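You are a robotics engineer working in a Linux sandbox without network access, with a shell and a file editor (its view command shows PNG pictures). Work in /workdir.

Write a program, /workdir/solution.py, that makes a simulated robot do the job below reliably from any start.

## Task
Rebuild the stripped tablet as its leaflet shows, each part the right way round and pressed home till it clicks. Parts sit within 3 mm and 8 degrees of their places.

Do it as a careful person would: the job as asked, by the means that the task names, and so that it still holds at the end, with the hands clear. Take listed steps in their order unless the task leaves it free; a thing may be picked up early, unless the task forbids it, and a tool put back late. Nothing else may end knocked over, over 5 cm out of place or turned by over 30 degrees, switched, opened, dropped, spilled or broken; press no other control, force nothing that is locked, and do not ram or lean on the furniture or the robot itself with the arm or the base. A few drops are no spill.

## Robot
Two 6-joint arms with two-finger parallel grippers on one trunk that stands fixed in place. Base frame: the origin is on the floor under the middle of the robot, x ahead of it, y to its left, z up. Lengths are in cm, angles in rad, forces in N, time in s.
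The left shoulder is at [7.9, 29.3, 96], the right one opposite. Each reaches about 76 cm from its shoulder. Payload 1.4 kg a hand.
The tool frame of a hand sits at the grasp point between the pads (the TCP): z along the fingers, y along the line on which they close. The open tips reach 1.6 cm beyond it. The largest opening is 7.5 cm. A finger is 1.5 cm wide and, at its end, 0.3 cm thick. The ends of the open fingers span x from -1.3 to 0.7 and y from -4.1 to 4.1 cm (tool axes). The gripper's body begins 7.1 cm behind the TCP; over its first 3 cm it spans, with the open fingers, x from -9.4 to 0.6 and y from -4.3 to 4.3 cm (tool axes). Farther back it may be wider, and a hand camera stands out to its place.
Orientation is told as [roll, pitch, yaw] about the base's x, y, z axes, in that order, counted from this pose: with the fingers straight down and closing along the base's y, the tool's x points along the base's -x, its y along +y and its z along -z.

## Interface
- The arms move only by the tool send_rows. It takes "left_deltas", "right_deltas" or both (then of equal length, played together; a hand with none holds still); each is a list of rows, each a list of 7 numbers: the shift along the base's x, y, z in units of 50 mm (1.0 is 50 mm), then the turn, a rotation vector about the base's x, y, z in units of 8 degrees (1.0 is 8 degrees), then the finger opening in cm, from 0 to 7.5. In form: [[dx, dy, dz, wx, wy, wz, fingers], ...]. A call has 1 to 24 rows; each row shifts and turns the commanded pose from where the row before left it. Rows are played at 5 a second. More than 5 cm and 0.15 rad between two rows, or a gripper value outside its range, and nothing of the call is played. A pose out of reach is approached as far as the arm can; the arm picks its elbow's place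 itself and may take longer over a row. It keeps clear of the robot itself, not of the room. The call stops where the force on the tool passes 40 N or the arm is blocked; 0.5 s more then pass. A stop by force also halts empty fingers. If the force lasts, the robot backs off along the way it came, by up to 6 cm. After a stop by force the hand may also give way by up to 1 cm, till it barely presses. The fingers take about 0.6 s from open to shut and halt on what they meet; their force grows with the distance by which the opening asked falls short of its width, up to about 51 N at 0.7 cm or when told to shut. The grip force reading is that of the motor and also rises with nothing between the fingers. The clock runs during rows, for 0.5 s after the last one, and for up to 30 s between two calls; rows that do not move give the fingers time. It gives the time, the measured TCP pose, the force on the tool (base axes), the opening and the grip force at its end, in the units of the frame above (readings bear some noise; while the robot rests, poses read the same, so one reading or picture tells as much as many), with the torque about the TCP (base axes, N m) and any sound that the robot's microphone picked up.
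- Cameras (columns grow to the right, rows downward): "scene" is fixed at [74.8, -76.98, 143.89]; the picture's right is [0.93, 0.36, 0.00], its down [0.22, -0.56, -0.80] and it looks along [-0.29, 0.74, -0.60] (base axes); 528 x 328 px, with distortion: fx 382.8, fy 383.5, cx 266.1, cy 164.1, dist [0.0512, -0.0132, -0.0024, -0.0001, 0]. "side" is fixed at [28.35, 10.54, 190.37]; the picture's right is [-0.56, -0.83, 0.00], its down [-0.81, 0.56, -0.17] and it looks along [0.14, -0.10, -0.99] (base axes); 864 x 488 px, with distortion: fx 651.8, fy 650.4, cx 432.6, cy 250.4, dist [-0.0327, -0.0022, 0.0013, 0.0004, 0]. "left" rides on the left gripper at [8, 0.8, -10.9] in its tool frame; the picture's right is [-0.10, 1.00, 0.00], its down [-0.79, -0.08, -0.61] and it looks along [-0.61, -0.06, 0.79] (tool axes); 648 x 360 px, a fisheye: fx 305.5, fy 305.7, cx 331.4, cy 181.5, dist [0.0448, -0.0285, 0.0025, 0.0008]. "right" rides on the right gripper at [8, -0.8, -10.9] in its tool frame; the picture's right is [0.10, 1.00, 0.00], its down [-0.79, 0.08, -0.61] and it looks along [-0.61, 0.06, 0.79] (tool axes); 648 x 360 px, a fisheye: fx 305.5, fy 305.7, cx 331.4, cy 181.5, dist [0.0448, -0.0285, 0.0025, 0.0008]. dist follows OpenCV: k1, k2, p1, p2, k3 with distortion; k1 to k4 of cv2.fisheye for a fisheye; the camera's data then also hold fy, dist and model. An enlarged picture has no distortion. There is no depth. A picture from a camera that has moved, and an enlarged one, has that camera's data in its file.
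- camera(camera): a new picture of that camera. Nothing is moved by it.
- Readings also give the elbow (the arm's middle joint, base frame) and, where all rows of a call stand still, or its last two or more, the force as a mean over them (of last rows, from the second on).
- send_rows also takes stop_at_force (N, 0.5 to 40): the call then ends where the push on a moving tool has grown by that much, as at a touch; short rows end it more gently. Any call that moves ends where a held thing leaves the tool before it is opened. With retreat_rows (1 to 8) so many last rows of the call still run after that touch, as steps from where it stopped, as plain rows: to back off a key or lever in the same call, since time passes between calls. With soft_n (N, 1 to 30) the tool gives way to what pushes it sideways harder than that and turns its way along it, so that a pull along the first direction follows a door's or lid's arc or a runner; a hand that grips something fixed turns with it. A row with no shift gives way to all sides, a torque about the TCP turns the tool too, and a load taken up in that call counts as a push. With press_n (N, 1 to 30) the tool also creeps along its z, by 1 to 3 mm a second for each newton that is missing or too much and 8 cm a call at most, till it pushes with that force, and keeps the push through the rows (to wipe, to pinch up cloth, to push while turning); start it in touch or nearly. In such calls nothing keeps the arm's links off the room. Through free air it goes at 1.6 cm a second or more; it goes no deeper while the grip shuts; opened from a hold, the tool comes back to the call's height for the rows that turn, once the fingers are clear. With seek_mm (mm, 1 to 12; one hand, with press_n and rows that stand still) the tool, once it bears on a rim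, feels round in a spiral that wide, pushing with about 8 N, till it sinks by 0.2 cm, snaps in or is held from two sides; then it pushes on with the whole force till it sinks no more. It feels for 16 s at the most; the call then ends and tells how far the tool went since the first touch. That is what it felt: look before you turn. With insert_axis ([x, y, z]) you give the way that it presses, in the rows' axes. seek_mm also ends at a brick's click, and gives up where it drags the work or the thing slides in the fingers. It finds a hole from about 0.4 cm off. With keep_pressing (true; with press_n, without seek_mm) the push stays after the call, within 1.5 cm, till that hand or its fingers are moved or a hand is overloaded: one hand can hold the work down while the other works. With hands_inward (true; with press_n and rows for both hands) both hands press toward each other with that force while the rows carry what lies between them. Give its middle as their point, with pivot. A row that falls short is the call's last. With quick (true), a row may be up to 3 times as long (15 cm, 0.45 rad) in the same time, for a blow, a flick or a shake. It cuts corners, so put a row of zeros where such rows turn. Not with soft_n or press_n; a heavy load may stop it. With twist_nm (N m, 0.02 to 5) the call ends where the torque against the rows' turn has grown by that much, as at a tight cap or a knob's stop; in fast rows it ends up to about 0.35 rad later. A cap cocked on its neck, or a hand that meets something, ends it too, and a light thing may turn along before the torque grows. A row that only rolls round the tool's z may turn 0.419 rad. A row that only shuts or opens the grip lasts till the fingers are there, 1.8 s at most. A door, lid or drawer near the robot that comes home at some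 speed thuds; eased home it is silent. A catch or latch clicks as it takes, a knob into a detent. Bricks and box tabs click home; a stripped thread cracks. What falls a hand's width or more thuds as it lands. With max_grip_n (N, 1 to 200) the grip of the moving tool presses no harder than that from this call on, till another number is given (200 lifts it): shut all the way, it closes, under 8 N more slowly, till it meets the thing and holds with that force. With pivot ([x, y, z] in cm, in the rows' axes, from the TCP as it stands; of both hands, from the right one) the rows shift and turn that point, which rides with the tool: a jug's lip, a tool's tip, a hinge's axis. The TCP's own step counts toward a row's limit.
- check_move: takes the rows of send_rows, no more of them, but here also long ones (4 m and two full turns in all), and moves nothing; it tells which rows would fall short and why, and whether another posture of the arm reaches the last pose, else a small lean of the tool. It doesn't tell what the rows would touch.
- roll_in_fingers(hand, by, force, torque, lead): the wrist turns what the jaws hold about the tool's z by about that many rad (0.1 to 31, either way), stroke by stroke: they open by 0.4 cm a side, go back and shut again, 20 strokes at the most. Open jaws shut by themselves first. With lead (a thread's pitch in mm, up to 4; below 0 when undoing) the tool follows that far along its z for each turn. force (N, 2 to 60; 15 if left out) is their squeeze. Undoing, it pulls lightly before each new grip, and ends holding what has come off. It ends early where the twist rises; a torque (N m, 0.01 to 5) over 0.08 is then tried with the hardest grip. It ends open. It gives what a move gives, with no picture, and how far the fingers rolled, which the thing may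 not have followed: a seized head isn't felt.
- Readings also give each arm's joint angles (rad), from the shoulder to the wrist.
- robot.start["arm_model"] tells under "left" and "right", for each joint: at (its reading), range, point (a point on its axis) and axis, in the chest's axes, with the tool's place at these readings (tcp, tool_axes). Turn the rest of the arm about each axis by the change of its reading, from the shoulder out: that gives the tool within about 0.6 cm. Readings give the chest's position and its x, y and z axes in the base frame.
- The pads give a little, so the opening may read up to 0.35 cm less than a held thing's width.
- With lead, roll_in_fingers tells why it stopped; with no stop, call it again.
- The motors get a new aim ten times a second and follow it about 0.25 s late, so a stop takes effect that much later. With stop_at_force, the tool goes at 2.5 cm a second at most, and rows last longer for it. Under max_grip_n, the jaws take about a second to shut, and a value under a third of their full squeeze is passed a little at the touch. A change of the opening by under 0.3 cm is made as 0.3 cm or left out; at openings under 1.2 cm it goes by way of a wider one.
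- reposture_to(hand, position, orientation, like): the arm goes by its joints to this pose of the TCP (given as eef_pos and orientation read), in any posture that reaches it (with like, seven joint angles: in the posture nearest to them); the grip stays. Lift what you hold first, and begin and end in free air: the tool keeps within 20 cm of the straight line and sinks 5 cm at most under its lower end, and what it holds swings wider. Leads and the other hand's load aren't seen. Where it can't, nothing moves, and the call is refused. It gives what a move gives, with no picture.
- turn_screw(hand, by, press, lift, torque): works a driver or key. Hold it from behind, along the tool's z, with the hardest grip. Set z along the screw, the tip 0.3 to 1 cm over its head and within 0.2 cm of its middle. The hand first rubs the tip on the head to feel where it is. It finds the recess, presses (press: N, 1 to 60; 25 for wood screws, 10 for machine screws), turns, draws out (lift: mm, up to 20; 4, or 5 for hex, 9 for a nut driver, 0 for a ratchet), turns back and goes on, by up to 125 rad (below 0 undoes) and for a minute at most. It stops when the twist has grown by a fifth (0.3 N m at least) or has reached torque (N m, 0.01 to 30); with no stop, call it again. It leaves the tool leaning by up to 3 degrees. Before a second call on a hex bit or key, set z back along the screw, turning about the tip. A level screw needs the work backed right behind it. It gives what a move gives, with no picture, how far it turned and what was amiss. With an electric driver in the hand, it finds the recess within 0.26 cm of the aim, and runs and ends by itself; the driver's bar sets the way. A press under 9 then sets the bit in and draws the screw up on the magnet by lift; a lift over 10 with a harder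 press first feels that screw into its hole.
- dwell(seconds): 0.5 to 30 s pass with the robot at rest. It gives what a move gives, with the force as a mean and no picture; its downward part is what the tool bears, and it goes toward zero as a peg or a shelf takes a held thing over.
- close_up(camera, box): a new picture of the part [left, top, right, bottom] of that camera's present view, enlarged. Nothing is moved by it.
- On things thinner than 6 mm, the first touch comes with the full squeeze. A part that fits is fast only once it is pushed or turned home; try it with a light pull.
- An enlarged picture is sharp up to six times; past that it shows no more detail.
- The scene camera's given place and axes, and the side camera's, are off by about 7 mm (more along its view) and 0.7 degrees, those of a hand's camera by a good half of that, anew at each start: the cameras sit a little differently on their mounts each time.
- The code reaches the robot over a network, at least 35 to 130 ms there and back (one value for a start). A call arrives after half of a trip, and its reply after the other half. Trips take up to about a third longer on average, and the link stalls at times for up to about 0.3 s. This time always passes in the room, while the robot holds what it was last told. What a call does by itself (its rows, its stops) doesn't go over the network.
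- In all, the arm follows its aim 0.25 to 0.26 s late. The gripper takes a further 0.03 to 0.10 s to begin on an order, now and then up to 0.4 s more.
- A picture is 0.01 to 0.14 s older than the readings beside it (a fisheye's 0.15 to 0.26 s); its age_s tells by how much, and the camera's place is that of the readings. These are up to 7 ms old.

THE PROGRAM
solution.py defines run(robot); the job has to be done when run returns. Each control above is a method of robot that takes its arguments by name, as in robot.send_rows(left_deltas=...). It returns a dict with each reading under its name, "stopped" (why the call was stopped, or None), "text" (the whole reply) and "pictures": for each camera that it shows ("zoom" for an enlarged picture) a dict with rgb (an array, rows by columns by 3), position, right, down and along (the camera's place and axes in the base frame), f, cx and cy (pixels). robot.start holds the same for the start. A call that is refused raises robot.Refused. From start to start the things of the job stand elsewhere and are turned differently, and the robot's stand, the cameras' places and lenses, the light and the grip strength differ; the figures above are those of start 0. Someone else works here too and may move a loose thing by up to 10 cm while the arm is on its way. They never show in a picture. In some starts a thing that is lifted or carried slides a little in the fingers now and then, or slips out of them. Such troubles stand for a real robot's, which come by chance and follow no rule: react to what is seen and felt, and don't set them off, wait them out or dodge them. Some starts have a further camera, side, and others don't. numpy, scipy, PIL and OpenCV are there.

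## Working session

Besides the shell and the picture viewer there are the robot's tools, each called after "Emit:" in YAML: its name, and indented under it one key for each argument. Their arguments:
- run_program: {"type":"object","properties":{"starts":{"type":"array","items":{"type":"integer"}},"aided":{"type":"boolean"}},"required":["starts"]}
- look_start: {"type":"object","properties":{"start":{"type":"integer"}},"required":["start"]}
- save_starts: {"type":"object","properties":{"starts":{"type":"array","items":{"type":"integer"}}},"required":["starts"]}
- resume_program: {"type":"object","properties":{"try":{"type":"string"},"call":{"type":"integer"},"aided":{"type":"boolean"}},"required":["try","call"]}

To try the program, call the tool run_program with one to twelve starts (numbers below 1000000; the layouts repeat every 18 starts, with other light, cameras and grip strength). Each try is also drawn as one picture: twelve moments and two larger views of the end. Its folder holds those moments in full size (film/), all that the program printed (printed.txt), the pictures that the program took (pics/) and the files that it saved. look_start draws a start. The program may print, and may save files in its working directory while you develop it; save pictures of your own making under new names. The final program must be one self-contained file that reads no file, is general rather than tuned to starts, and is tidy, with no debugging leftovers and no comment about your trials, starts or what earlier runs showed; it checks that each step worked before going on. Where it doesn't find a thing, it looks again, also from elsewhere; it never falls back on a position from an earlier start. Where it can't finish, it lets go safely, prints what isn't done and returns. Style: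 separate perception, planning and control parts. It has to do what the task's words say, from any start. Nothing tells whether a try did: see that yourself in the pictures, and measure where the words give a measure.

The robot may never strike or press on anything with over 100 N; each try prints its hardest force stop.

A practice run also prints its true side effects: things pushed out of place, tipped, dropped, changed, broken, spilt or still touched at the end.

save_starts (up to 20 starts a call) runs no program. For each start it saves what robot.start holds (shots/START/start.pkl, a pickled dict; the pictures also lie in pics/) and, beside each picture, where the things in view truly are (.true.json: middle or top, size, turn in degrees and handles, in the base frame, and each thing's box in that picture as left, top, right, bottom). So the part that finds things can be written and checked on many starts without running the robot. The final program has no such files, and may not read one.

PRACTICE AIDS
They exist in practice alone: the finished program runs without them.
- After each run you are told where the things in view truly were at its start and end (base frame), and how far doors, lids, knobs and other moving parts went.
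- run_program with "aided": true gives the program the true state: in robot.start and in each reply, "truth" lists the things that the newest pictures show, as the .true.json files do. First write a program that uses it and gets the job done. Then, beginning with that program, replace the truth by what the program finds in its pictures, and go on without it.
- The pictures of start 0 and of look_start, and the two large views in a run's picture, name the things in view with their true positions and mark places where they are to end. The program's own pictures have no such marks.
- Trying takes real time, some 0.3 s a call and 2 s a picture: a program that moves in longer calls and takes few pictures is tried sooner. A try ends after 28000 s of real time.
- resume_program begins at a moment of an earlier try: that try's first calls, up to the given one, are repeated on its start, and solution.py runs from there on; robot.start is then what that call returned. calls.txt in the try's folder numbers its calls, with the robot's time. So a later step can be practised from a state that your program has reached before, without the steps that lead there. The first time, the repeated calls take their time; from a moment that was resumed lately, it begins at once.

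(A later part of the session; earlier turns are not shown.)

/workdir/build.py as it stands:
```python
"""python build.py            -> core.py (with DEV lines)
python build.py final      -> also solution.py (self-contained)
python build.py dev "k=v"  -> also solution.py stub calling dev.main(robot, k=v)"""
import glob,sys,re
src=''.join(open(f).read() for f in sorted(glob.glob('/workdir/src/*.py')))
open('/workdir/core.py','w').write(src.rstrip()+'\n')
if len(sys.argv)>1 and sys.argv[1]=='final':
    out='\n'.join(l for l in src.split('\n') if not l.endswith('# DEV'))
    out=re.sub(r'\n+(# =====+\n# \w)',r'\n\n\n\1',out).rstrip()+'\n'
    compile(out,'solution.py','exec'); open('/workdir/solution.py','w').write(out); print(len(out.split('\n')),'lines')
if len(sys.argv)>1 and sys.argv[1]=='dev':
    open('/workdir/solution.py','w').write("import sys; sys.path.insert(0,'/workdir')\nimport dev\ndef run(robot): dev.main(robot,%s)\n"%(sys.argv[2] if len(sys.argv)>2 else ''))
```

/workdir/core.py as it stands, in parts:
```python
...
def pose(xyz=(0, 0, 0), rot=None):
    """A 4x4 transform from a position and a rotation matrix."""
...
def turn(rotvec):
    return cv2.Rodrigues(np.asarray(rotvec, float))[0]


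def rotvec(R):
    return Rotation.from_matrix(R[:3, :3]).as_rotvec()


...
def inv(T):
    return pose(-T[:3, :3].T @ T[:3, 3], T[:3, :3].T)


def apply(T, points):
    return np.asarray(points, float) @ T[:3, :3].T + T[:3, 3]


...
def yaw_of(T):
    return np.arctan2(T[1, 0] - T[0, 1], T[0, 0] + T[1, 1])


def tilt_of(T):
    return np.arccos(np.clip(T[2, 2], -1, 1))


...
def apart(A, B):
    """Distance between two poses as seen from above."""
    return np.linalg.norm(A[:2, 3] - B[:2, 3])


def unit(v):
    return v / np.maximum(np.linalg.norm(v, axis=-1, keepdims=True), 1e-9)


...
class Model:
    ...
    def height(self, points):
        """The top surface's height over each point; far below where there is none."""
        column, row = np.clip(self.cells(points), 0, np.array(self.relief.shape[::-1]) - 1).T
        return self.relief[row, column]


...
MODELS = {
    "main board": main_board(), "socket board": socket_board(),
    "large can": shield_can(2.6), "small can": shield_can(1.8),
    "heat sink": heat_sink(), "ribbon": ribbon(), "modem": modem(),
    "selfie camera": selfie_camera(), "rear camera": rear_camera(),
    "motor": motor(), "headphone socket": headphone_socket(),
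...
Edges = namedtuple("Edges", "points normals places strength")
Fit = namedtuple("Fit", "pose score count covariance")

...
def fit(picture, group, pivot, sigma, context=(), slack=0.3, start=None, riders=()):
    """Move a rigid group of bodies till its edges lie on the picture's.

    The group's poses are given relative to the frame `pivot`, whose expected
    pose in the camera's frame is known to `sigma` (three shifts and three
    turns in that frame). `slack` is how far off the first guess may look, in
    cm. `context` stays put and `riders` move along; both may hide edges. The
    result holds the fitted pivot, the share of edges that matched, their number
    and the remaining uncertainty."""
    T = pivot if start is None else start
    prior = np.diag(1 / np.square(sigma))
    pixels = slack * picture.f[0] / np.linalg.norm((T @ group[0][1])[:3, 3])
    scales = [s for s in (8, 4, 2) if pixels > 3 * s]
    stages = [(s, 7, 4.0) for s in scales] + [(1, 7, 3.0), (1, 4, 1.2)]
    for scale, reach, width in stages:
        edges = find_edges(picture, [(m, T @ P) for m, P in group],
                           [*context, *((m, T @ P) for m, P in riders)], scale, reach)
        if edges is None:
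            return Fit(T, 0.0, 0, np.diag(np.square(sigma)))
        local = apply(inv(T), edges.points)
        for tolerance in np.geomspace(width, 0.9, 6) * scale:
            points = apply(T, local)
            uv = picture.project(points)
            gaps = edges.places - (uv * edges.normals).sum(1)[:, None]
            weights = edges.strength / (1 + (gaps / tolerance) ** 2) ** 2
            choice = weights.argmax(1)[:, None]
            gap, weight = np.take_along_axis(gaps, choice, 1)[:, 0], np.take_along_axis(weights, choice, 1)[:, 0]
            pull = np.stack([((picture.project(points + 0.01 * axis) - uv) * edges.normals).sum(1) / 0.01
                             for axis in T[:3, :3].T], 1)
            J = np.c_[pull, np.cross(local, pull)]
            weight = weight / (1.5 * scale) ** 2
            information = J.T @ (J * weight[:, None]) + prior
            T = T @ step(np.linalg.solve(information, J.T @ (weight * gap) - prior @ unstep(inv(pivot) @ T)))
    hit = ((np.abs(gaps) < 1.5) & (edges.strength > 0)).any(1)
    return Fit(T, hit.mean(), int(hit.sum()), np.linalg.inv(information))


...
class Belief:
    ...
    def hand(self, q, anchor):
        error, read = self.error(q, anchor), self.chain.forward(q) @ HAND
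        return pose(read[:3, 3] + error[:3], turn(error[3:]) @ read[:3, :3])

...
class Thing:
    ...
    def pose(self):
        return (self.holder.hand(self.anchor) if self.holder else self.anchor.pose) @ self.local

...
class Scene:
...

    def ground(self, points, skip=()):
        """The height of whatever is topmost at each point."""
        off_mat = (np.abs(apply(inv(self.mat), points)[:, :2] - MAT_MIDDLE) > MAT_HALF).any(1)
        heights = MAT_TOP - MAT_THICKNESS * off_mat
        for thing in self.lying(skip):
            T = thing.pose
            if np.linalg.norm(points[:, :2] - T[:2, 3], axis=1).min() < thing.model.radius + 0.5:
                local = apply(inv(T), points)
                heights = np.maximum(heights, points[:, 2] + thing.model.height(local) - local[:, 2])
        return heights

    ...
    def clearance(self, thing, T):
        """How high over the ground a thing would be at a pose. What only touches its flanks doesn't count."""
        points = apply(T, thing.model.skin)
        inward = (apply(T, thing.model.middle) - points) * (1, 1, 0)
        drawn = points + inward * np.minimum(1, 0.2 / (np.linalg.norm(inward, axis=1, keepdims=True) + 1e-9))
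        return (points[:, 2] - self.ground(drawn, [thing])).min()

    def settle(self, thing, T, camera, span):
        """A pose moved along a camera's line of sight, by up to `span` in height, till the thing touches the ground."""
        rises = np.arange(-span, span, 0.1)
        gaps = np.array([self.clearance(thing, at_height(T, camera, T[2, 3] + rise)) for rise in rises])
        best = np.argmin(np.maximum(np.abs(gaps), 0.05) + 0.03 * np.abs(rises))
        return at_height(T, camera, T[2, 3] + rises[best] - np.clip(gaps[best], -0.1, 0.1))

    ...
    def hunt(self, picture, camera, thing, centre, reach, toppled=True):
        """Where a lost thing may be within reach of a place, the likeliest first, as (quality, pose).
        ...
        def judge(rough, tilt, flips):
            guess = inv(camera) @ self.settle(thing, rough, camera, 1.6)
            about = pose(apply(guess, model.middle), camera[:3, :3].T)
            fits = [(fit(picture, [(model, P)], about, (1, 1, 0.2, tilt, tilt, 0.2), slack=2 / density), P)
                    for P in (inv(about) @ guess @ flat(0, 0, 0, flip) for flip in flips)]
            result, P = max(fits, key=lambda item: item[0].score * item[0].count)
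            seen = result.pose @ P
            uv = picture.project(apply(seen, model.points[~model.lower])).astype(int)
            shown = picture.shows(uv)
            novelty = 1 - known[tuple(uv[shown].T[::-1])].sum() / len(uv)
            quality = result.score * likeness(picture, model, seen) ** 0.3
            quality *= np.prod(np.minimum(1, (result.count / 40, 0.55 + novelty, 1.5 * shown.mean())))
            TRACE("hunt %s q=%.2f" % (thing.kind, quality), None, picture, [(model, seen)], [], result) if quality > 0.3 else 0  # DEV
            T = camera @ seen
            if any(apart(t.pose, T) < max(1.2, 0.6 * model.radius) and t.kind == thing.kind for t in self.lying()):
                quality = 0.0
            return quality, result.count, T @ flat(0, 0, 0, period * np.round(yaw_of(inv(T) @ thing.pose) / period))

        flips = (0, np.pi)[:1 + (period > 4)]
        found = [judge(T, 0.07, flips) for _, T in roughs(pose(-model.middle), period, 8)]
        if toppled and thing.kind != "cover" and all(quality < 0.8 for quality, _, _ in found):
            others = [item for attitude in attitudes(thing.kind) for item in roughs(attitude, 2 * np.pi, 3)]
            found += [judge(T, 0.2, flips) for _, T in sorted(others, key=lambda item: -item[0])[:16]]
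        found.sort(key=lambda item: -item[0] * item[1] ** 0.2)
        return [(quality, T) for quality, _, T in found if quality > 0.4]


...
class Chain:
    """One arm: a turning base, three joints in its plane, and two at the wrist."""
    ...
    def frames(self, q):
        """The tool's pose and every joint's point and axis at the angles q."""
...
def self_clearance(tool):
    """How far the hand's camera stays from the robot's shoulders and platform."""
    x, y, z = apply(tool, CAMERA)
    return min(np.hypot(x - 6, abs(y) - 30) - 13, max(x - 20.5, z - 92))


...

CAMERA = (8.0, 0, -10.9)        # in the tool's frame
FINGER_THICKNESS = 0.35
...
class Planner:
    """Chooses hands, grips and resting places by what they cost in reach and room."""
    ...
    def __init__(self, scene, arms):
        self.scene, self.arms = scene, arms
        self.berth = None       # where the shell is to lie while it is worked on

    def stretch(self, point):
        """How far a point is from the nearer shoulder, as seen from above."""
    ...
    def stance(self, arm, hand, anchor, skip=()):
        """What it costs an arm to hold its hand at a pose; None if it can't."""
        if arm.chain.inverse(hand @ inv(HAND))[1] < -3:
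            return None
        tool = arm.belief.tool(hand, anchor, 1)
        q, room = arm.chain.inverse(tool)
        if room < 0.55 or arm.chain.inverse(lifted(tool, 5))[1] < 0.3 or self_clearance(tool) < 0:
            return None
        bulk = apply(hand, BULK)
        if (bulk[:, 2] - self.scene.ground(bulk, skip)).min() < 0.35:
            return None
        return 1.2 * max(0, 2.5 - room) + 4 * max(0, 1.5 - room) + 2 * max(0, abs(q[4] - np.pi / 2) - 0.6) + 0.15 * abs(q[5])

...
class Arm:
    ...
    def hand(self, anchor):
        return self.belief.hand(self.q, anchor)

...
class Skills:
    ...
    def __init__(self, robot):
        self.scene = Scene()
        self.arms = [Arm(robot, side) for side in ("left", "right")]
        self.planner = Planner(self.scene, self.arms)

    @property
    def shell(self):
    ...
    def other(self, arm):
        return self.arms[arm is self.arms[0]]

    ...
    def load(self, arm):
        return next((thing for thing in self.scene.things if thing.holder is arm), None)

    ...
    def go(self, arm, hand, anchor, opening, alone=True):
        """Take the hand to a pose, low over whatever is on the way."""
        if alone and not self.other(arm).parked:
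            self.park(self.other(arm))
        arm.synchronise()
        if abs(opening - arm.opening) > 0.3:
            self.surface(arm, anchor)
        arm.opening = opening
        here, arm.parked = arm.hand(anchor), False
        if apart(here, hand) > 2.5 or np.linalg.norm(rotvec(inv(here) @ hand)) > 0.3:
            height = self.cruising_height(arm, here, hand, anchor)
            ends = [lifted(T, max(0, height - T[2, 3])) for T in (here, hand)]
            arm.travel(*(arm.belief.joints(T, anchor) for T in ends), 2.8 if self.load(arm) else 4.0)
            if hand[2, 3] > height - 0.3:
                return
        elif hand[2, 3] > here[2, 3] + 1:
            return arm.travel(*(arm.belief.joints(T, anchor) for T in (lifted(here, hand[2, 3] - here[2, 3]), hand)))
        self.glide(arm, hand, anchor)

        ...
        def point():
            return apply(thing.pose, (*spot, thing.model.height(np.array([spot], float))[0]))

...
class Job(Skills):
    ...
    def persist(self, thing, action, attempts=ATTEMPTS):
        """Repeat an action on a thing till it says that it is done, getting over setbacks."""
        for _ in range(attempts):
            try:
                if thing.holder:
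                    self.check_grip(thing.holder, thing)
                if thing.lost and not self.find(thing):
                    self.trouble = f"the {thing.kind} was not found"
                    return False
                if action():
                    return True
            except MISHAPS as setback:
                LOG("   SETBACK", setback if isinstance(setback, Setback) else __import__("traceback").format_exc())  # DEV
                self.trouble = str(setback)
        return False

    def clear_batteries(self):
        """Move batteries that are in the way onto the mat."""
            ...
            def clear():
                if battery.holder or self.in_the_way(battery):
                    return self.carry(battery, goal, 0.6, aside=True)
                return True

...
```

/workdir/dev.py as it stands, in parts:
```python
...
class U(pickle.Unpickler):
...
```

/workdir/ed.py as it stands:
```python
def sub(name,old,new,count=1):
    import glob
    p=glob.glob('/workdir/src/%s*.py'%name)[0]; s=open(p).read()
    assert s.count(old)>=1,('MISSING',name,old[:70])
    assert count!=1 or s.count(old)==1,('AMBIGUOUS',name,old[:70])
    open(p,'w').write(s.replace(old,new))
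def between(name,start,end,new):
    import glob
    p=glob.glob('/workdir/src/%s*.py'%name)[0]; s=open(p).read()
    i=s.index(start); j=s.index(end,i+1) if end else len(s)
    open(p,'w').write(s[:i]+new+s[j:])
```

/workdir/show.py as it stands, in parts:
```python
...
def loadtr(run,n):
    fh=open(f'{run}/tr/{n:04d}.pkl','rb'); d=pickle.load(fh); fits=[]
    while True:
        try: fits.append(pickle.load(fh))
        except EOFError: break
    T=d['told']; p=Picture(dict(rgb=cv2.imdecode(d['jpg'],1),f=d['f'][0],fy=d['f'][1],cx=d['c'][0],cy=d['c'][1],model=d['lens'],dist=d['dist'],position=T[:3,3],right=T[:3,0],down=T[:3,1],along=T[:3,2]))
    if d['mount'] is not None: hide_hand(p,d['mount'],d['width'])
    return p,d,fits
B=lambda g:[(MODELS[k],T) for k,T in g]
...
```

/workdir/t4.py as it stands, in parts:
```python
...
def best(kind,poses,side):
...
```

```bash
cd /workdir && cat sm.py lg.py show.py t27.py; grep -n "SETBACK\|STOPPED" runs/027_start61/log.txt | cut -c1-260 | head -20
```

```text
"""sm.py RUN...: one line per part: seconds, legs, landings, presses, last force, setbacks"""
import sys,re,glob
for pat in sys.argv[1:]:
  for d in sorted(glob.glob(f'/workdir/runs/{pat}*')):
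    try: L=open(d+'/log.txt').read().split('\n')
    except FileNotFoundError: continue
    out=[];cur=None;t0=0
    for l in L:
        m=re.match(r'\s*(\d+)\s+([\d.]+)\s+(.*)',l)
        if not m: continue
        n,t,x=int(m[1]),float(m[2]),m[3]
        if '== fit' in x or '== clear' in x or cur is None:
            cur=dict(name='survey' if cur is None else 'clear' if 'clear' in x else re.search(r'== fit (.*?) pics',x)[1],n=n,t=t if cur else 0,legs=0,land=0,press=0,f=0,sb=[],done=False); out.append(cur)
        cur['t1']=t
        cur['legs']+=x.startswith('route'); cur['land']+=x.startswith('landed')
        if x.startswith('pushed'):
            f=int(x.split()[1]); cur['press']+=f<=cur['f'] or not cur['f']; cur['f']=f; cur['lag']=x.split()[3]
        if x.startswith('SETBACK'): cur['sb'].append(re.sub(r'stopped in row \d+ \(\w+ hand\): |the |; .*|\(.*','',x[8:])[:28])
        if x.startswith('SLID'): cur['sb'].append('slid')
        if x.startswith('JUMP'): cur['sb'].append('J')
        if x.startswith('HEARD') and 'snap' not in x: cur['sb'].append(x[13:25].upper())
        cur['done']|=x.startswith('DONE')
    print(d.split('/')[-1],'; '.join('%s@%d %ds%s%s%s f%d%s'%(''.join(w[:4] for w in c['name'].split()),c['n'],c['t1']-c['t'],' L%d'%c['legs']*(c['legs']>1),' l%d'%c['land']*(c['land']>c['legs']+1),' P%d'%c['press']*(c['press']>1),c['f'],' ['+','.join('%s%s'%(s,'*%d'%c['sb'].count(s)*(c['sb'].count(s)>1)) for s in dict.fromkeys(c['sb']))+']' if c['sb'] else '') for c in out if c['t1']>c['t'] or c['legs']).replace(' f0',''))
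"""lg.py RUN [from [to]] [-v]: compact log"""
import sys,re
a=[x for x in sys.argv[1:] if x[0]!='-']; v='-v' in sys.argv; s='-s' in sys.argv
lo=int(a[1]) if len(a)>1 else 0; hi=int(a[2]) if len(a)>2 else 10**9
run=0; last=None
for l in open(f'/workdir/runs/{a[0]}/log.txt'):
    m=re.match(r'\s*(\d+)\s+([\d.]+)\s+(.*)',l)
    if not m: print(l.rstrip()); continue
    n=int(m[1]); t=re.sub(r'\s+',' ',m[3]).replace('[ ','[').replace(' ]',']')
    if not lo<=n<=hi: continue
    if t[0]=='#':
        if v and 'hunt' not in t: print('    ',t)
        continue
    if t.startswith('servo') and not (v or s): run+=1; last=t.split('|e|')[1]; continue
    if t.startswith('HEARD') and 'snap' in t: continue
    if run: print('   servo x%d e%s'%(run,last)); run=0
    print(n,t[:170])
from vt import *
import sys
def loadtr(run,n):
    fh=open(f'{run}/tr/{n:04d}.pkl','rb'); d=pickle.load(fh); fits=[]
    while True:
        try: fits.append(pickle.load(fh))
        except EOFError: break
    T=d['told']; p=Picture(dict(rgb=cv2.imdecode(d['jpg'],1),f=d['f'][0],fy=d['f'][1],cx=d['c'][0],cy=d['c'][1],model=d['lens'],dist=d['dist'],position=T[:3,3],right=T[:3,0],down=T[:3,1],along=T[:3,2]))
    if d['mount'] is not None: hide_hand(p,d['mount'],d['width'])
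    return p,d,fits
B=lambda g:[(MODELS[k],T) for k,T in g]
def draw(run,n,crop=None,up=1,plain=False):
    p,d,fits=loadtr(run,n); im=cv2.resize(p.rgb.astype(np.uint8),None,fx=up,fy=up,interpolation=cv2.INTER_CUBIC)
    for tag,g,c,s in ([] if plain else fits):
        e=find_edges(p,B(g),B(c),1,4) if g else None
        if e is None: continue
        uv=p.project(e.points); hit=((abs(e.places-(uv*e.normals).sum(1)[:,None])<1.5)&(e.strength>0)).any(1)
        for (u,v),h in zip(((uv+.5)*up-.5).round().astype(int),hit): im[v:v+2-h,u:u+2-h]=((0,255,0) if tag=='sight' else (0,255,255)) if h else (255,0,255)
    if crop: im=im[crop[1]*up:crop[3]*up,crop[0]*up:crop[2]*up].copy()
    cv2.putText(im,f'#{n}',(3,14),0,.5,(255,255,0)); return im
if __name__=='__main__':
    run='runs/'+sys.argv[1]; mode=sys.argv[2]
    crop,up,cols,w={'f':(None,1,3,500),'F':(None,1,3,None),'c':((214,310,454,550),2,4,None),'m':((164,260,504,600),1,5,None)}[mode[0]]
    ims=[draw(run,int(n),crop,up,mode.endswith('p')) for n in sys.argv[3:]]
    mont(ims,min(cols,len(ims)),'v/a.png',w)
import dev,pickle
from dev import *
class S: pass
SPY[0]=S()
J,n,_=U(open('runs/024_start38/ck/44.pkl','rb')).load()
for p in ((68,0),(66,0),(72,-12),(75,-33),(80,0)):
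    v=J.planner.vantage(np.array([*p,74.7]),J.shell,23); print(p,v and (v[0].side,v[1][:3,3]))
for p in ((62,0),(68,0),(72,-12),(75,-33),(80,0),(70,50)):
    v=J.planner.vantage(np.array([*p,74.7]),J.shell,23); c=v[1]@v[0].mount; r=np.array([*p,74.7])-c[:3,3]
    print(p,v[0].side,'dist %.0f angle %.0f'%(np.linalg.norm(r),np.degrees(np.arccos(-unit(r)[2]))))
65: 100  125.4    SETBACK test drop
66: 100  125.4    SETBACK the socket board is not in the fingers
95: 123  166.4    SETBACK the fingers missed the socket board
112: 139  185.1    SETBACK the fingers missed the socket board
125: 143  195.7    SETBACK the socket board has moved
223: 247  368.9    SETBACK test drop
224: 247  368.9    SETBACK the modem is not in the fingers
269: 278  436.9    SETBACK right hand out of reach, approached as far as the arm can: row 19 (row 19: the arm would meet the robot's body; short by 0.5 cm and 0.087 rad)
270: 281  440.2    SETBACK right hand out of reach, approached as far as the arm can: row 3 (row 3: the arm would meet the robot's body; short by 0.7 cm and 0.0 rad)
271: 284  443.5    SETBACK right hand out of reach, approached as far as the arm can: row 3 (row 3: the arm would meet the robot's body; short by 0.6 cm and 0.0 rad)
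272: 287  447.0    SETBACK right hand out of reach, approached as far as the arm can: row 4 (row 4: the arm would meet the robot's body; short by 0.9 cm and 0.0 rad)
273: 290  450.5    SETBACK right hand out of reach, approached as far as the arm can: row 4 (row 4: the arm would meet the robot's body; short by 1.1 cm and 0.0 rad)
274: 293  453.7    SETBACK right hand out of reach, approached as far as the arm can: row 3 (row 3: the arm would meet the robot's body; short by 0.4 cm and 0.0 rad)
275: 296  457.0    SETBACK right hand out of reach, approached as far as the arm can: row 3 (row 3: the arm would meet the robot's body; short by 0.5 cm and 0.0 rad)
276: 299  460.3    SETBACK right hand out of reach, approached as far as the arm can: row 3 (row 3: the arm would meet the robot's body; short by 0.5 cm and 0.0 rad)
277: 302  463.6    SETBACK right hand out of reach, approached as far as the arm can: row 3 (row 3: the arm would meet the robot's body; short by 0.8 cm and 0.0 rad)
278: 305  467.0    SETBACK right hand out of reach, approached as far as the arm can: row 4 (row 4: the arm would meet the robot's body; short by 1.1 cm and 0.0 rad)
279: 312  472.3    SETBACK right hand out of reach, approached as far as the arm can: row 4 (row 4: the arm would meet the robot's body; short by 1.0 cm and 0.0 rad)
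280: 315  475.2    SETBACK right hand out of reach, approached as far as the arm can: row 1 (row 1: the arm would meet the robot's body; short by 1.4 cm and 0.017 rad)
299: 339  510.3    SETBACK test drop
```

```bash
cd /workdir && cat > t31.py <<'E'
import glob,pickle
from core import *
np.set_printoptions(precision=1,suppress=True,linewidth=200)
st=pickle.load(open('shots/0/start.pkl','rb'))
ch={s:Chain(st,s) for s in ('left','right')}
rows=[]
for f in sorted(glob.glob('runs/02[0-7]*/arm.pkl')):
    h=open(f,'rb')
    try:
        while True:
            n,side,before,aims,q,play,w=pickle.load(h)
            T,pts,_=ch[side].frames(q); wr=apply(T,(-4.4,0,-16.6))
            rows.append((f.split('/')[1],n,side,*wr,*pts[3],*T[:3,3]))
    except EOFError: pass
a=np.array([r[3:] for r in rows]); print(len(a))
for z0,z1 in ((85,92),(92,95),(95,98),(98,102),(102,110)):
    m=(a[:,2]>=z0)&(a[:,2]<z1)
    if m.any():
        i=np.flatnonzero(m)[np.argsort(a[m,0])]
        print(z0,z1,m.sum(),np.percentile(a[m,0],(0,0.1,1,5)),rows[i[0]][:3],a[i[0]])
E
python t31.py
```

```text
8262
85 92 342 [34.3 34.3 34.3 38. ] ('027_start61', 336, 'left') [34.3 55.5 86.8 37.2 58.2 93.1 39.  40.  81. ]
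92 95 4706 [23.7 23.8 24.4 32.3] ('020_start10', 555, 'left') [ 23.7  48.2  95.   23.4  47.8 102.4  23.   46.1  78. ]
95 98 2033 [23.5 23.9 26.6 34.4] ('020_start10', 512, 'left') [ 23.5  47.   97.9  23.5  47.  105.3  23.3  42.5  81.3]
98 102 518 [23.8 23.9 25.2 34.4] ('020_start10', 553, 'left') [ 23.8  48.3  98.5  23.3  47.8 105.9  23.4  46.6  81.5]
102 110 328 [24.7 25.7 27.7 33.1] ('020_start10', 654, 'left') [ 24.7  37.  105.4  24.9  37.  112.8  20.3  38.3  88.9]
```

```bash
cd /workdir && python lg.py 027_start61 95 160 -v | head -90; python show.py 027_start61 f 28 29 31 33 35 38
```

```text
97 TESTDROP socket board from [43.776 -7.992 80.462] tilt 83
100 SETBACK test drop
100 SETBACK the socket board is not in the fingers
100 CHECKPOINT 100 lost socket board pics 50 real 133s cpu 33s
     #29 sight 0.91 2214
     #30 sight 0.93 1862
106 found socket board 0.77 [41.881 -4.073 75.372] yaw 51 tilt 4
106 FIND True socket board [41.864 -4.082 75.622] tilt 4 TRUE main board [47.2, -3.1, 75.6] yaw -84.0 tilt 0 | cket board [43.6, -4.2, 75.5] yaw 52.0 tilt 15
106 route left cost 0.3 + 0.2 pitch 10 at [-0.4 0. -0.12] w 1.6 open 2.1 2.9 final tilt 0.00
     #31 sight 0.90 1862
     #31 measure socket board 0.88 133
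     #31 measure socket board 0.60 120
     #32 sight 0.83 1502
     #32 measure socket board 0.82 125
     #32 measure socket board 0.48 100
113 servo [0.138 -0.613 -0.011 -0.017 -0.007] z 0.09 |e| 3.2
     #33 sight 0.83 1519
     #33 measure socket board 0.72 114
     #33 measure socket board 0.50 104
115 servo [-0.004 -0.227 -0.008 0.002 -0.007] z 0.20 |e| 1.2
123 SETBACK the fingers missed the socket board
123 route left cost 0.5 + 0.2 pitch 10 at [-1. 0. -0.12] w 1.6 open 2.1 3.38 final tilt 0.00
     #34 sight 0.64 1422
     #34 measure socket board 0.86 144
     #34 measure socket board 0.56 114
     #35 sight 0.64 1264
     #35 measure socket board 0.83 139
     #35 measure socket board 0.44 89
128 servo [-0.249 -0.673 -0.03 -0.023 0.001] z -0.07 |e| 3.6
     #36 sight 0.64 1233
     #36 measure socket board 0.77 106
     #36 measure socket board 0.43 74
130 servo [-0.135 0.259 -0.003 0. 0.005] z -0.00 |e| 1.5
     #37 sight 0.65 1253
     #37 measure socket board 0.83 140
     #37 measure socket board 0.49 93
132 servo [0.092 0.1 0.002 -0.011 -0.004] z -0.03 |e| 0.7
139 SETBACK the fingers missed the socket board
139 route left cost 0.4 + 0.4 pitch 10 at [-0.2 0. -0.12] w 1.6 open 2.1 3.38 final tilt 0.00
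     #38 sight 0.12 208
     #38 measure socket board 0.06 9
     #38 measure socket board 0.09 11
     #38 measure socket board 1.00 77
143 SETBACK the socket board has moved
143 haul 0.9 against 20.1 [-0.521 2.954 0.]
143 slide socket board right spot [-0.9 -0. 0.21] shift [-0.521 2.954 0.] pitch 28
     #39 sight 0.72 1754
     #39 measure socket board 0.17 22
     #39 measure socket board 0.18 21
     #39 measure socket board 0.16 37
     #39 measure socket board 0.97 222
     #39 measure socket board 0.92 213
     #40 sight 0.73 1599
     #40 measure socket board 0.95 202
     #40 measure socket board 0.92 196
152 servo [-0.033 0.634 0.012 -0.025 -0.] z 0.14 |e| 1.8
     #41 sight 0.74 1585
     #41 measure socket board 0.94 219
     #41 measure socket board 0.93 217
154 servo [-0.065 0.182 -0.003 -0.002 0.001] z 0.44 |e| 0.6
158 went [-0.958 3.266 -0.199] hand turned [0.004 0.014 0.01] lag [0.016 0.048 -0.006 0.057 0.008 0.007]
```

View /workdir/v/a.png

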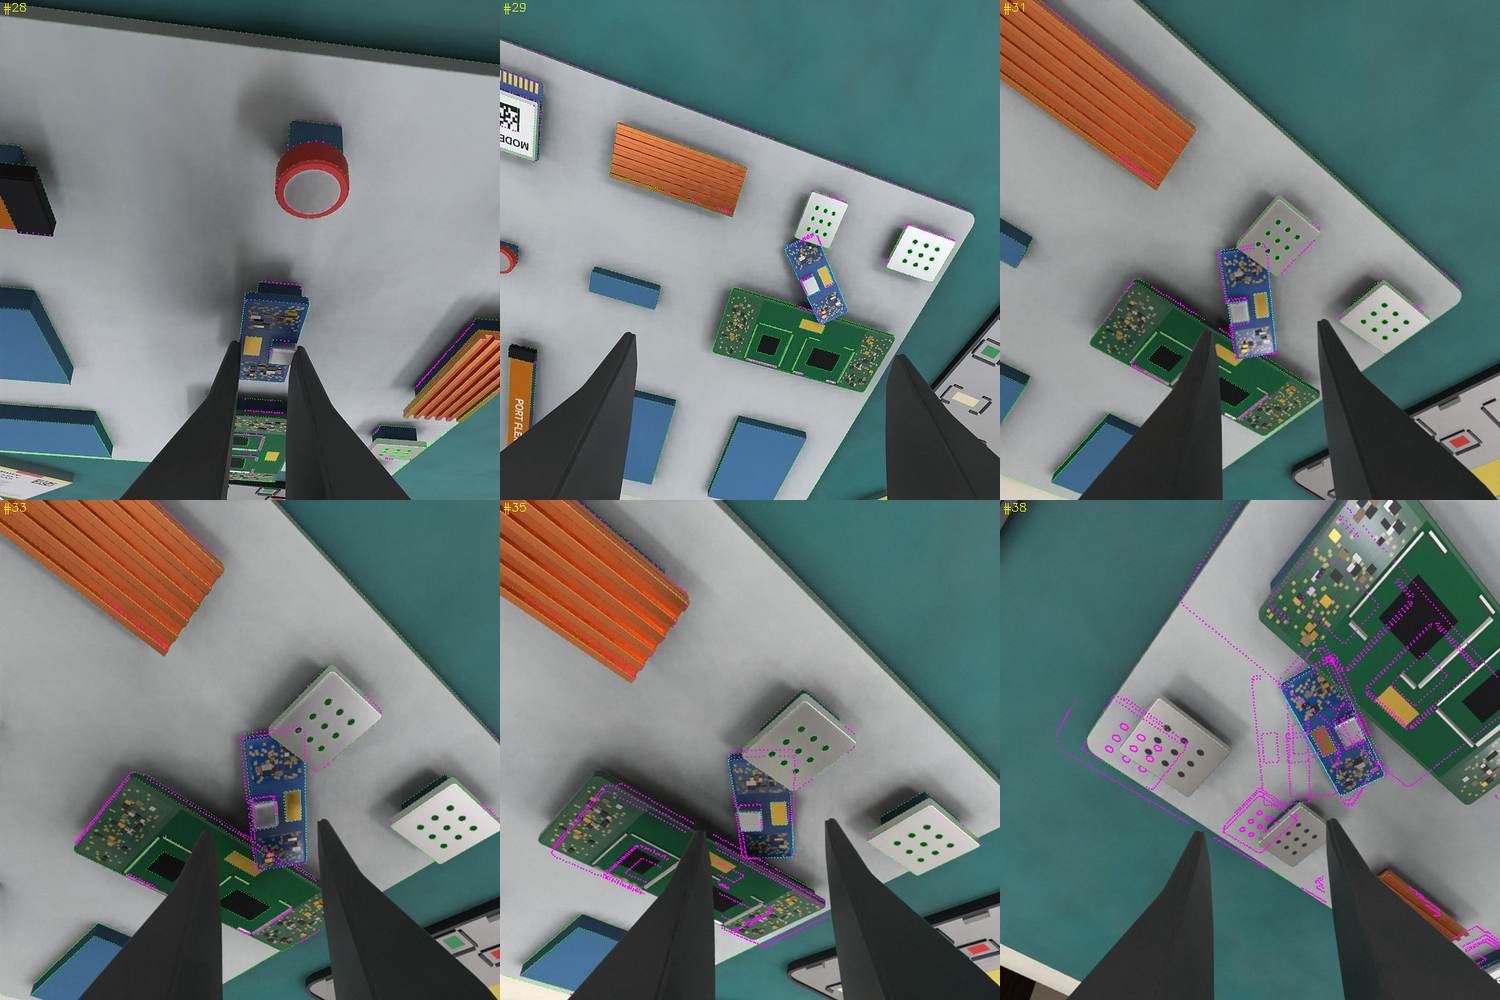

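```bash
cd /workdir && cat > t32.py <<'E'
from show import *
np.set_printoptions(precision=2,suppress=True,linewidth=200)
run='runs/'+sys.argv[1]
for n in map(int,sys.argv[2:]):
    p,d,fits=loadtr(run,n); base=None
    for tag,g,c,s in fits:
        if tag=='sight': base=g[0]; 
        elif base: 
            T=inv(base[1])@g[0][1]; m=MODELS[g[0][0]]
            print(n,tag,'%.2f'%s,base[0],apply(T,m.middle),'yaw %.0f tilt %.0f'%(np.degrees(yaw_of(T)),np.degrees(tilt_of(T))),'corners z',apply(T,m.corners)[:,2], 'tips',(inv(base[1])@inv(d['mount']))[:3,3] if d['mount'] is not None else '')
E
python t32.py 027_start61 29 30 31 32 33 34 35 36 37; grep -n "1[12][0-9] " runs/027_start61/calls.txt | sed -n 1,3p | cut -c1-200
```

```text
29 hunt socket board q=0.76 0.79 large tray [-5.09 -7.61  1.01] yaw 134 tilt 5 corners z [0.63 0.76 0.88 0.75] tips [-1.43 -9.74 11.67]
29 hunt socket board q=0.82 0.86 large tray [-5.11 -7.6   1.07] yaw 135 tilt 9 corners z [0.96 0.49 0.68 1.15] tips [-1.43 -9.74 11.67]
30 hunt socket board q=0.77 0.79 large tray [-5.13 -7.56  0.97] yaw 134 tilt 4 corners z [0.85 0.54 0.59 0.9 ] tips [-5.18 -9.59  7.03]
30 hunt socket board q=0.77 0.79 large tray [-5.12 -7.56  1.  ] yaw 134 tilt 4 corners z [0.91 0.58 0.6  0.93] tips [-5.18 -9.59  7.03]
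30 hunt socket board q=0.32 0.70 large tray [-2.05 -4.49  1.58] yaw -58 tilt 165 corners z [2.18 1.86 1.47 1.78] tips [-5.18 -9.59  7.03]
30 hunt socket board q=0.32 0.72 large tray [-2.03 -4.43  1.37] yaw -174 tilt 175 corners z [1.43 1.72 1.82 1.53] tips [-5.18 -9.59  7.03]
30 hunt socket board q=0.32 0.69 large tray [-2.05 -4.55  1.71] yaw 119 tilt 163 corners z [1.56 1.88 2.34 2.01] tips [-5.18 -9.59  7.03]
30 hunt socket board q=0.32 0.71 large tray [-2.03 -4.43  1.38] yaw 5 tilt 175 corners z [1.82 1.53 1.43 1.72] tips [-5.18 -9.59  7.03]
30 hunt socket board q=0.69 0.75 large tray [-5.08 -7.66  0.89] yaw 147 tilt 174 corners z [1.03 1.09 1.25 1.19] tips [-5.18 -9.59  7.03]
30 hunt socket board q=0.34 0.58 large tray [-6.54 -7.61  0.8 ] yaw -41 tilt 94 corners z [ 1.79  1.44 -0.15  0.19] tips [-5.18 -9.59  7.03]
30 hunt socket board q=0.63 0.68 large tray [-4.74 -7.94  1.4 ] yaw 121 tilt 149 corners z [1.89 2.17 1.34 1.06] tips [-5.18 -9.59  7.03]
31 measure socket board 0.88 large tray [-5.14 -7.54  0.86] yaw 135 tilt 9 corners z [0.83 0.26 0.39 0.96] tips [-4.08 -9.96  4.78]
31 measure socket board 0.60 large tray [-4.87 -7.93  1.52] yaw 134 tilt 14 corners z [1.29 0.9  1.26 1.65] tips [-4.08 -9.96  4.78]
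32 measure socket board 0.82 large tray [-5.18 -7.47  0.77] yaw 135 tilt 9 corners z [0.79 0.17 0.26 0.89] tips [-4.88 -7.88  1.63]
32 measure socket board 0.48 large tray [-4.75 -7.93  1.54] yaw 135 tilt 11 corners z [1.33 0.97 1.26 1.61] tips [-4.88 -7.88  1.63]
33 measure socket board 0.72 large tray [-5.22 -7.44  0.73] yaw 135 tilt 11 corners z [0.78 0.05 0.19 0.92] tips [-4.7  -7.44  1.67]
33 measure socket board 0.50 large tray [-4.74 -7.92  1.49] yaw 135 tilt 12 corners z [1.35 0.87 1.15 1.62] tips [-4.7  -7.44  1.67]
34 measure socket board 0.86 large tray [-5.54 -7.46  0.27] yaw 136 tilt 3 corners z [-0.01 -0.03  0.06  0.08] tips [-4.72 -8.    4.46]
34 measure socket board 0.56 large tray [-5.15 -7.94  1.05] yaw 134 tilt 6 corners z [0.59 0.88 1.01 0.72] tips [-4.72 -8.    4.46]
35 measure socket board 0.83 large tray [-5.58 -7.41  0.23] yaw 136 tilt 1 corners z [-0.04 -0.04 -0.01 -0.01] tips [-5.08 -8.03  1.2 ]
35 measure socket board 0.44 large tray [-5.02 -8.08  1.  ] yaw 133 tilt 3 corners z [0.62 0.87 0.89 0.63] tips [-5.08 -8.03  1.2 ]
36 measure socket board 0.77 large tray [-5.58 -7.43  0.25] yaw 136 tilt 1 corners z [-0.01 -0.    0.01  0.  ] tips [-4.31 -7.47  1.25]
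36 measure socket board 0.43 large tray [-5.   -8.1   1.03] yaw 135 tilt 4 corners z [0.65 0.93 0.92 0.64] tips [-4.31 -7.47  1.25]
37 measure socket board 0.83 large tray [-5.59 -7.41  0.23] yaw 136 tilt 1 corners z [-0.03 -0.03 -0.01 -0.01] tips [-4.27 -7.74  1.22]
37 measure socket board 0.49 large tray [-5.01 -8.05  1.01] yaw 134 tilt 4 corners z [0.59 0.87 0.93 0.66] tips [-4.27 -7.74  1.22]
110:110 151.5 s send_rows
111:111 151.5 s close_up
112:112 154.0 s send_rows
```

```bash
cd /workdir && python lg.py 027_start61 240 700 | grep -v "SETBACK right hand out\|servo\|pushed\|landed\|lies" | cut -c1-210 | head -70; grep -n "hunt" runs/027_start61/log.txt | awk '{print $3}' | sort -u | tr '\n' ' '; ls runs/027_start61/ck; cat t28.py | head -30
```

```text
243 TESTDROP modem from [36.763 4.077 81.38] tilt 52
247 SETBACK test drop
247 SETBACK the modem is not in the fingers
247 CHECKPOINT 247 lost modem pics 87 real 360s cpu 90s
257 found modem 0.98 [39.846 11.134 74.987] yaw -31 tilt 175
257 FIND True modem [39.841 11.117 74.783] tilt 175 TRUE modem [41.6, 11.3, 74.8] yaw 2.0 tilt 175
257 righting right cost 0.9 tilt 175 -> 89 hand tilt 38 -> 48 w 2.2 at [29.337 5.772 76.936]
271 closed w 2.12 tips at [0.063 0.039 0.374]
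315 FAILED modem right hand out of reach, approached as far as the arm can: row 1 (row 1: the arm would meet the robot's body; short by 1.4 cm and 0.017 rad)
315 CHECKPOINT 315 == fit selfie camera pics 93 real 446s cpu 108s
315 route left cost 0.0 + 0.0 pitch 10 at [-0. -0.4 0.14] w 1.1 open 1.6 3.1 final tilt 0.00
330 closed w 1.01 tips at [-0. -0.536 0.101]
336 TESTDROP selfie camera from [40.457 38.024 79.87] tilt 64
339 SETBACK test drop
339 SETBACK the selfie camera is not in the fingers
339 CHECKPOINT 339 lost selfie camera pics 98 real 478s cpu 109s
348 found selfie camera 0.99 [46.205 32.508 74.82] yaw -158 tilt 141
348 FIND True selfie camera [46.045 32.449 74.61] tilt 141 TRUE fie camera [47.9, 32.6, 74.5] yaw -162.0 tilt 180
348 righting left cost 0.4 tilt 141 -> 104 hand tilt 25 -> 12 w 1.6 at [45.701 34.849 74.537]
359 closed w 1.51 tips at [0.106 -0.024 0.759]
371 CHECKPOINT 371 lost selfie camera pics 105 real 574s cpu 149s
377 found selfie camera 0.99 [45.635 34.887 74.84] yaw -179 tilt 144
377 FIND True selfie camera [45.474 34.887 74.622] tilt 144 TRUE fie camera [43.8, 35.7, 74.8] yaw -179.0 tilt 143
377 righting left cost 0.3 tilt 144 -> 107 hand tilt 25 -> 12 w 1.6 at [45.701 34.849 74.541]
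391 closed w 1.51 tips at [0.255 -0.025 0.809]
402 CHECKPOINT 402 lost selfie camera pics 112 real 642s cpu 173s
408 found selfie camera 0.99 [46.014 34.879 74.83] yaw -179 tilt 144
408 FIND True selfie camera [45.854 34.877 74.613] tilt 144 TRUE fie camera [44.2, 35.8, 74.5] yaw -180.0 tilt 180
408 righting left cost 0.3 tilt 144 -> 107 hand tilt 25 -> 12 w 1.6 at [45.701 34.849 74.541]
419 closed w 1.51 tips at [0.102 -0.007 0.621]
430 CHECKPOINT 430 lost selfie camera pics 118 real 709s cpu 197s
436 found selfie camera 0.99 [45.466 34.686 74.615] yaw 78 tilt 179
436 FIND True selfie camera [45.463 34.683 74.345] tilt 179 TRUE fie camera [43.8, 35.6, 74.5] yaw 180.0 tilt 180
436 righting left cost 0.8 tilt 179 -> 105 hand tilt 38 -> 36 w 1.6 at [45.701 34.849 74.858]
453 closed w 1.51 tips at [0.023 0.025 0.596]
463 CHECKPOINT 463 lost selfie camera pics 126 real 780s cpu 219s
469 found selfie camera 0.97 [45.727 35.328 74.831] yaw 89 tilt 91
469 FIND True selfie camera [45.729 35.598 74.826] tilt 91 TRUE fie camera [44.2, 36.5, 74.7] yaw 90.0 tilt 90
469 righting left cost 0.3 tilt 91 -> 41 hand tilt 14 -> 36 w 1.6 at [45.701 34.849 74.3]
484 closed w 1.51 tips at [0.316 -0.127 -0.517]
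494 CHECKPOINT 494 lost selfie camera pics 134 real 854s cpu 244s
500 found selfie camera 0.99 [44.982 34.71 74.631] yaw 110 tilt 179
500 FIND True selfie camera [44.979 34.706 74.361] tilt 179 TRUE fie camera [43.3, 35.6, 74.5] yaw -175.0 tilt 180
500 righting left cost 0.8 tilt 179 -> 105 hand tilt 38 -> 36 w 1.6 at [45.701 34.849 74.858]
511 closed w 1.51 tips at [0.068 0.043 0.571]
521 CHECKPOINT 521 lost selfie camera pics 140 real 927s cpu 268s
527 found selfie camera 0.83 [45.469 35.075 74.787] yaw 89 tilt 91
527 FIND True selfie camera [45.472 35.345 74.784] tilt 91 TRUE fie camera [43.9, 36.2, 74.7] yaw 89.0 tilt 90
527 righting left cost 0.3 tilt 91 -> 41 hand tilt 14 -> 36 w 1.6 at [45.701 34.849 74.3]
542 closed w 1.51 tips at [0.348 -0.134 -0.464]
552 CHECKPOINT 552 lost selfie camera pics 148 real 1000s cpu 293s
558 found selfie camera 0.99 [45.062 34.594 74.823] yaw 170 tilt 144
558 FIND True selfie camera [44.903 34.616 74.606] tilt 144 TRUE fie camera [43.6, 35.5, 74.9] yaw -180.0 tilt 138
558 righting left cost 0.4 tilt 144 -> 107 hand tilt 25 -> 12 w 1.6 at [45.701 34.849 74.541]
574 closed w 1.51 tips at [0.728 -0.034 0.505]
584 CHECKPOINT 584 lost selfie camera pics 156 real 1075s cpu 319s
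590 found selfie camera 1.00 [45.025 34.541 74.831] yaw 176 tilt 144
590 FIND True selfie camera [44.865 34.549 74.614] tilt 144 TRUE fie camera [43.5, 35.6, 74.9] yaw -179.0 tilt 142
590 righting left cost 0.4 tilt 144 -> 107 hand tilt 25 -> 12 w 1.6 at [45.701 34.849 74.541]
605 closed w 1.51 tips at [0.259 -0.019 0.829]
616 CHECKPOINT 616 lost selfie camera pics 164 real 1152s cpu 345s
622 found selfie camera 1.00 [45.904 34.62 74.837] yaw -178 tilt 143
622 FIND True selfie camera [45.743 34.617 74.62] tilt 143 TRUE fie camera [44.1, 35.5, 74.5] yaw -180.0 tilt 180
622 righting left cost 0.4 tilt 143 -> 106 hand tilt 25 -> 12 w 1.6 at [45.701 34.849 74.541]
636 closed w 1.51 tips at [0.121 -0.015 0.598]
647 CHECKPOINT 647 lost selfie camera pics 171 real 1228s cpu 371s
653 found selfie camera 0.99 [45.294 35.062 74.832] yaw 158 tilt 143
653 FIND True selfie camera [45.138 35.108 74.616] tilt 143 TRUE fie camera [43.5, 36.0, 74.5] yaw 167.0 tilt 180
653 righting left cost 0.3 tilt 143 -> 108 hand tilt 4 -> 36 w 1.6 at [45.701 34.849 74.858]
666 closed w 1.51 tips at [0.198 -0.005 0.747]
1020.1 1042.0 1083.2 1104.7 1144.1 1165.7 1205.9 1227.8 1266.9 1275.7 1284.7 1296.3 1305.6 131.8 1310.7 1315.1 1326.1 1335.7 135.5 1360.8 1367.8 1384.1 1398.1 1401.4 1417.6 1431.7 1435.0 1451.1 1465.2 1468.5 1484.1 1498.1 1501.4 1517.3 1553.6 1557.4 195.7 241.6 272.8 376.3 397.9 535.6 555.3 593.8 613.7 653.1 66.1 673.5 710.6 729.5 76.4 773.3 794.3 8.0 836.0 856.1 896.3 917.1 957.8 979.5 100.pkl
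224.pkl
247.pkl
315.pkl
339.pkl
371.pkl
402.pkl
430.pkl
463.pkl
494.pkl
521.pkl
552.pkl
584.pkl
616.pkl
647.pkl
66.pkl
676.pkl
695.pkl
789.pkl
801.pkl
814.pkl
827.pkl
840.pkl
853.pkl
876.pkl
from vt import *
np.set_printoptions(precision=4,suppress=True,linewidth=200)
for side in('left','right'):
  P=[];A=[];T=[]
  for s in range(18):
    st=pickle.load(open(f'shots/{s}/start.pkl','rb')); c=Chain(st,side); P.append(c.points);A.append(c.axes);T.append(c.tool)
  print(side,'points mean\n',np.mean(P,0).T,'\nsd',np.std(P,0).max(0),'\naxes sd',np.std(A,0).max(1),'\ntool',np.mean(T,0)[:3,3],np.std(T,0)[:3,3])
print({k:v for k,v in st['arm_model']['left'].items() if k!='range'}); print(st['chest position'],st['chest axes'])
```

```bash
cd /workdir && cat > e18.py <<'E'
from ed import *
# wrist clearance
sub('35','''    """How far the hand's camera stays from the robot's shoulders and platform."""
    x, y, z = apply(tool, CAMERA)
    return min(np.hypot(x - 6, abs(y) - 30) - 13, max(x - 20.5, z - 92))''','''    """How far the hand's camera and the wrist stay from the robot's shoulders and platform."""
    x, y, z = apply(tool, CAMERA)
    return min(np.hypot(x - 6, abs(y) - 30) - 13, max(x - 20.5, z - 92), apply(tool, WRIST)[0] - 23)''')
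sub('35','''CAMERA = (8.0, 0, -10.9)        # in the tool's frame''','''CAMERA, WRIST = (8.0, 0, -10.9), (-4.4, 0, -16.6)       # in the tool's frame''')
# snags
sub('35','''        self.berth = None       # where the shell is to lie while it is worked on
''','''        self.berth = None       # where the shell is to lie while it is worked on
        self.snags = []         # arms and hand poses with which the present step has gone wrong
''')
sub('35','''        return 1.2 * max(0, 2.5 - room) + 4 * max(0, 1.5 - room) + 2 * max(0, abs(q[4] - np.pi / 2) - 0.6) + 0.15 * abs(q[5])''',
'''        snags = sum(other is arm and apart(T, hand) < 2.5 and angle_between(T, hand) < 0.3 for other, T in self.snags)
        return (1.2 * max(0, 2.5 - room) + 4 * max(0, 1.5 - room) + 2 * max(0, abs(q[4] - np.pi / 2) - 0.6)
                + 0.15 * abs(q[5]) + 1.5 * snags)''')
sub('00','''def unit(v):''','''def angle_between(A, B):
    return np.arccos(np.clip((np.sum(A[:3, :3] * B[:3, :3]) - 1) / 2, -1, 1))


def unit(v):''')
sub('50','np.linalg.norm(rotvec(inv(here) @ hand)) > 0.3','angle_between(here, hand) > 0.3')
sub('50','''        self.planner = Planner(self.scene, self.arms)
''','''        self.planner = Planner(self.scene, self.arms)
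        self.errand = None      # the arm that set out last, and the hand's pose that it made for
''')
sub('50','''        if alone and not self.other(arm).parked:''','''        self.errand = arm, hand
        if alone and not self.other(arm).parked:''')
sub('60','''        for _ in range(attempts):
            try:
                if thing.holder:''','''        self.planner.snags.clear()
        for _ in range(attempts):
            self.errand = None
            try:
                if thing.holder:''')
sub('60','''                self.trouble = str(setback)
        return False
''','''                self.trouble = str(setback)
                self.planner.snags += [self.errand] if self.errand else []
        return False
''')
# overhangs
sub('25','''    def ground(self, points, skip=()):
        """The height of whatever is topmost at each point."""''','''    def ground(self, points, skip=(), overhead=True):
        """The height of whatever is topmost at each point, with or without what juts out overhead."""''')
sub('25','''                heights = np.maximum(heights, points[:, 2] + thing.model.height(local) - local[:, 2])
''','''                tops = points[:, 2] + thing.model.height(local) - local[:, 2]
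                heights = np.maximum(heights, tops * (overhead | (local[:, 2] > -0.25) | (thing.model.level < 0)))
''')
sub('25','''        return (points[:, 2] - self.ground(drawn, [thing])).min()
''','''        return (points[:, 2] - self.ground(drawn, [thing], False)).min()

    def unrest(self, thing, T):
        """How far a thing's middle would sink if it tipped a little from a pose."""
        middle = pose(apply(T, thing.model.middle))
        tips = [middle @ pose(rot=turn(angle * np.array([np.cos(way), np.sin(way), 0]))) @ inv(middle) @ T
                for angle in (0.25, 0.6) for way in yaw_of(T) + np.arange(4) * np.pi / 2]
        return max(0, max(self.clearance(thing, U) for U in tips) - self.clearance(thing, T))
''')
# evidence
sub('20','''Fit = namedtuple("Fit", "pose score count covariance")''','''Fit = namedtuple("Fit", "pose score count covariance evidence")''')
sub('20','''    result holds the fitted pivot, the share of edges that matched, their number
    and the remaining uncertainty."""''','''    result holds the fitted pivot, the share of edges that matched, their number,
    the remaining uncertainty, and how many more distinct edges matched than missed."""''')
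sub('20','np.diag(np.square(sigma)))\n        local','np.diag(np.square(sigma)), 0)\n        local')
sub('20','''    return Fit(T, hit.mean(), int(hit.sum()), np.linalg.inv(information))''','''    distinct = len(np.unique(uv[hit] // 5, axis=0))
    return Fit(T, hit.mean(), int(hit.sum()), np.linalg.inv(information), distinct * (2 - 1 / max(hit.mean(), 0.55)))''')
sub('25','key=lambda item: item[0].score * item[0].count)','key=lambda item: item[0].evidence)')
sub('25','''                quality = 0.0
            return quality, result.count, T @''','''                quality = 0.0
            weight = result.evidence ** 0.3 * (1 + 0.1 * (T[:3, 2] @ thing.pose[:3, 2] > 0.85))
            if toppled and quality > 0.4:
                weight *= 1 - min(0.25, self.unrest(thing, self.settle(thing, T, camera, 0.5)))
            return quality, weight, T @''')
sub('25','found.sort(key=lambda item: -item[0] * item[1] ** 0.2)','found.sort(key=lambda item: -item[0] * item[1])')
E
python e18.py && python build.py && cat > t33.py <<'E'
"""t33.py RUN CK PIC...: replay hunt"""
import dev,core,time
from dev import *
from show import loadtr
class S: pass
SPY[0]=S()
run='runs/'+sys.argv[1] if 0 else None
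import sys
run='runs/'+sys.argv[1]
for spec in sys.argv[2:]:
    ck,*pics=map(int,spec.split(':'))
    J,n,N0=U(open(f'{run}/ck/{ck}.pkl','rb')).load(); th=[t for t in J.scene.things if t.lost][-1]
    for k in pics or (N0+1,N0+2):
        p,d,fits=loadtr(run,k); sg=[f for f in fits if f[0]=='sight']
        arm=next(a for a in J.arms if a.side==d['side']) if d['side'] else None
        hs=[f for f in fits if f[0].startswith('hunt')]; best=max(hs,key=lambda f:float(f[0].split('=')[1]))
        if sg and sg[0][3]>.55: cam=J.scene.bases[sg[0][1][0][0]].pose@inv(sg[0][1][0][1])
        else: cam=arm.belief.hand(d['q'],th.anchor)@arm.mount
        c=(cam@best[1][0][1])[:3,3]; t0=time.time()
        f=J.scene.hunt(p,cam,th,c,5.)
        print(ck,k,th.kind,'was up',th.pose[:3,2],'view',unit(c-cam[:3,3]),'%.1fs'%(time.time()-t0)); 
        for q,T in f[:4]: print('     q %.2f tilt %3.0f up'%(q,np.degrees(tilt_of(T))),T[:3,2],apply(T,th.model.middle),'unrest %.2f'%J.scene.unrest(th,T))
E
python t33.py 027_start61 339 463 521 2>&1 | tail -40; python show.py 027_start61 mp 99 100 127 128 141 142 >/dev/null; grep "CHECKPOINT \(339\|463\|521\)" -A3 runs/027_start61/log.txt | cut -c1-100
```

```text
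Traceback (most recent call last):
  File "/workdir/t33.py", line 16, in <module>
    hs=[f for f in fits if f[0].startswith('hunt')]; best=max(hs,key=lambda f:float(f[0].split('=')[1]))
                                                          ~~~^^^^^^^^^^^^^^^^^^^^^^^^^^^^^^^^^^^^^^^^^^^
ValueError: max() iterable argument is empty
 339  510.3 CHECKPOINT 339 lost selfie camera pics 98 real 478s cpu 109s
 342  515.9         #77 sight 0.97 1123
 345  535.6         #78 sight 1.00 583
 345  535.6         #78 hunt selfie camera q=0.32 0.70 85
--
 463  767.7 CHECKPOINT 463 lost selfie camera pics 126 real 780s cpu 219s
 466  773.3         #105 sight 0.97 458
 466  773.3         #105 hunt selfie camera q=0.94 0.97 75
 466  773.3         #105 hunt selfie camera q=0.94 0.97 75
--
 521  890.6 CHECKPOINT 521 lost selfie camera pics 140 real 927s cpu 268s
 524  896.3         #119 sight 0.96 456
 524  896.3         #119 hunt selfie camera q=0.68 1.00 64
 524  896.3         #119 hunt selfie camera q=0.70 0.99 75
```

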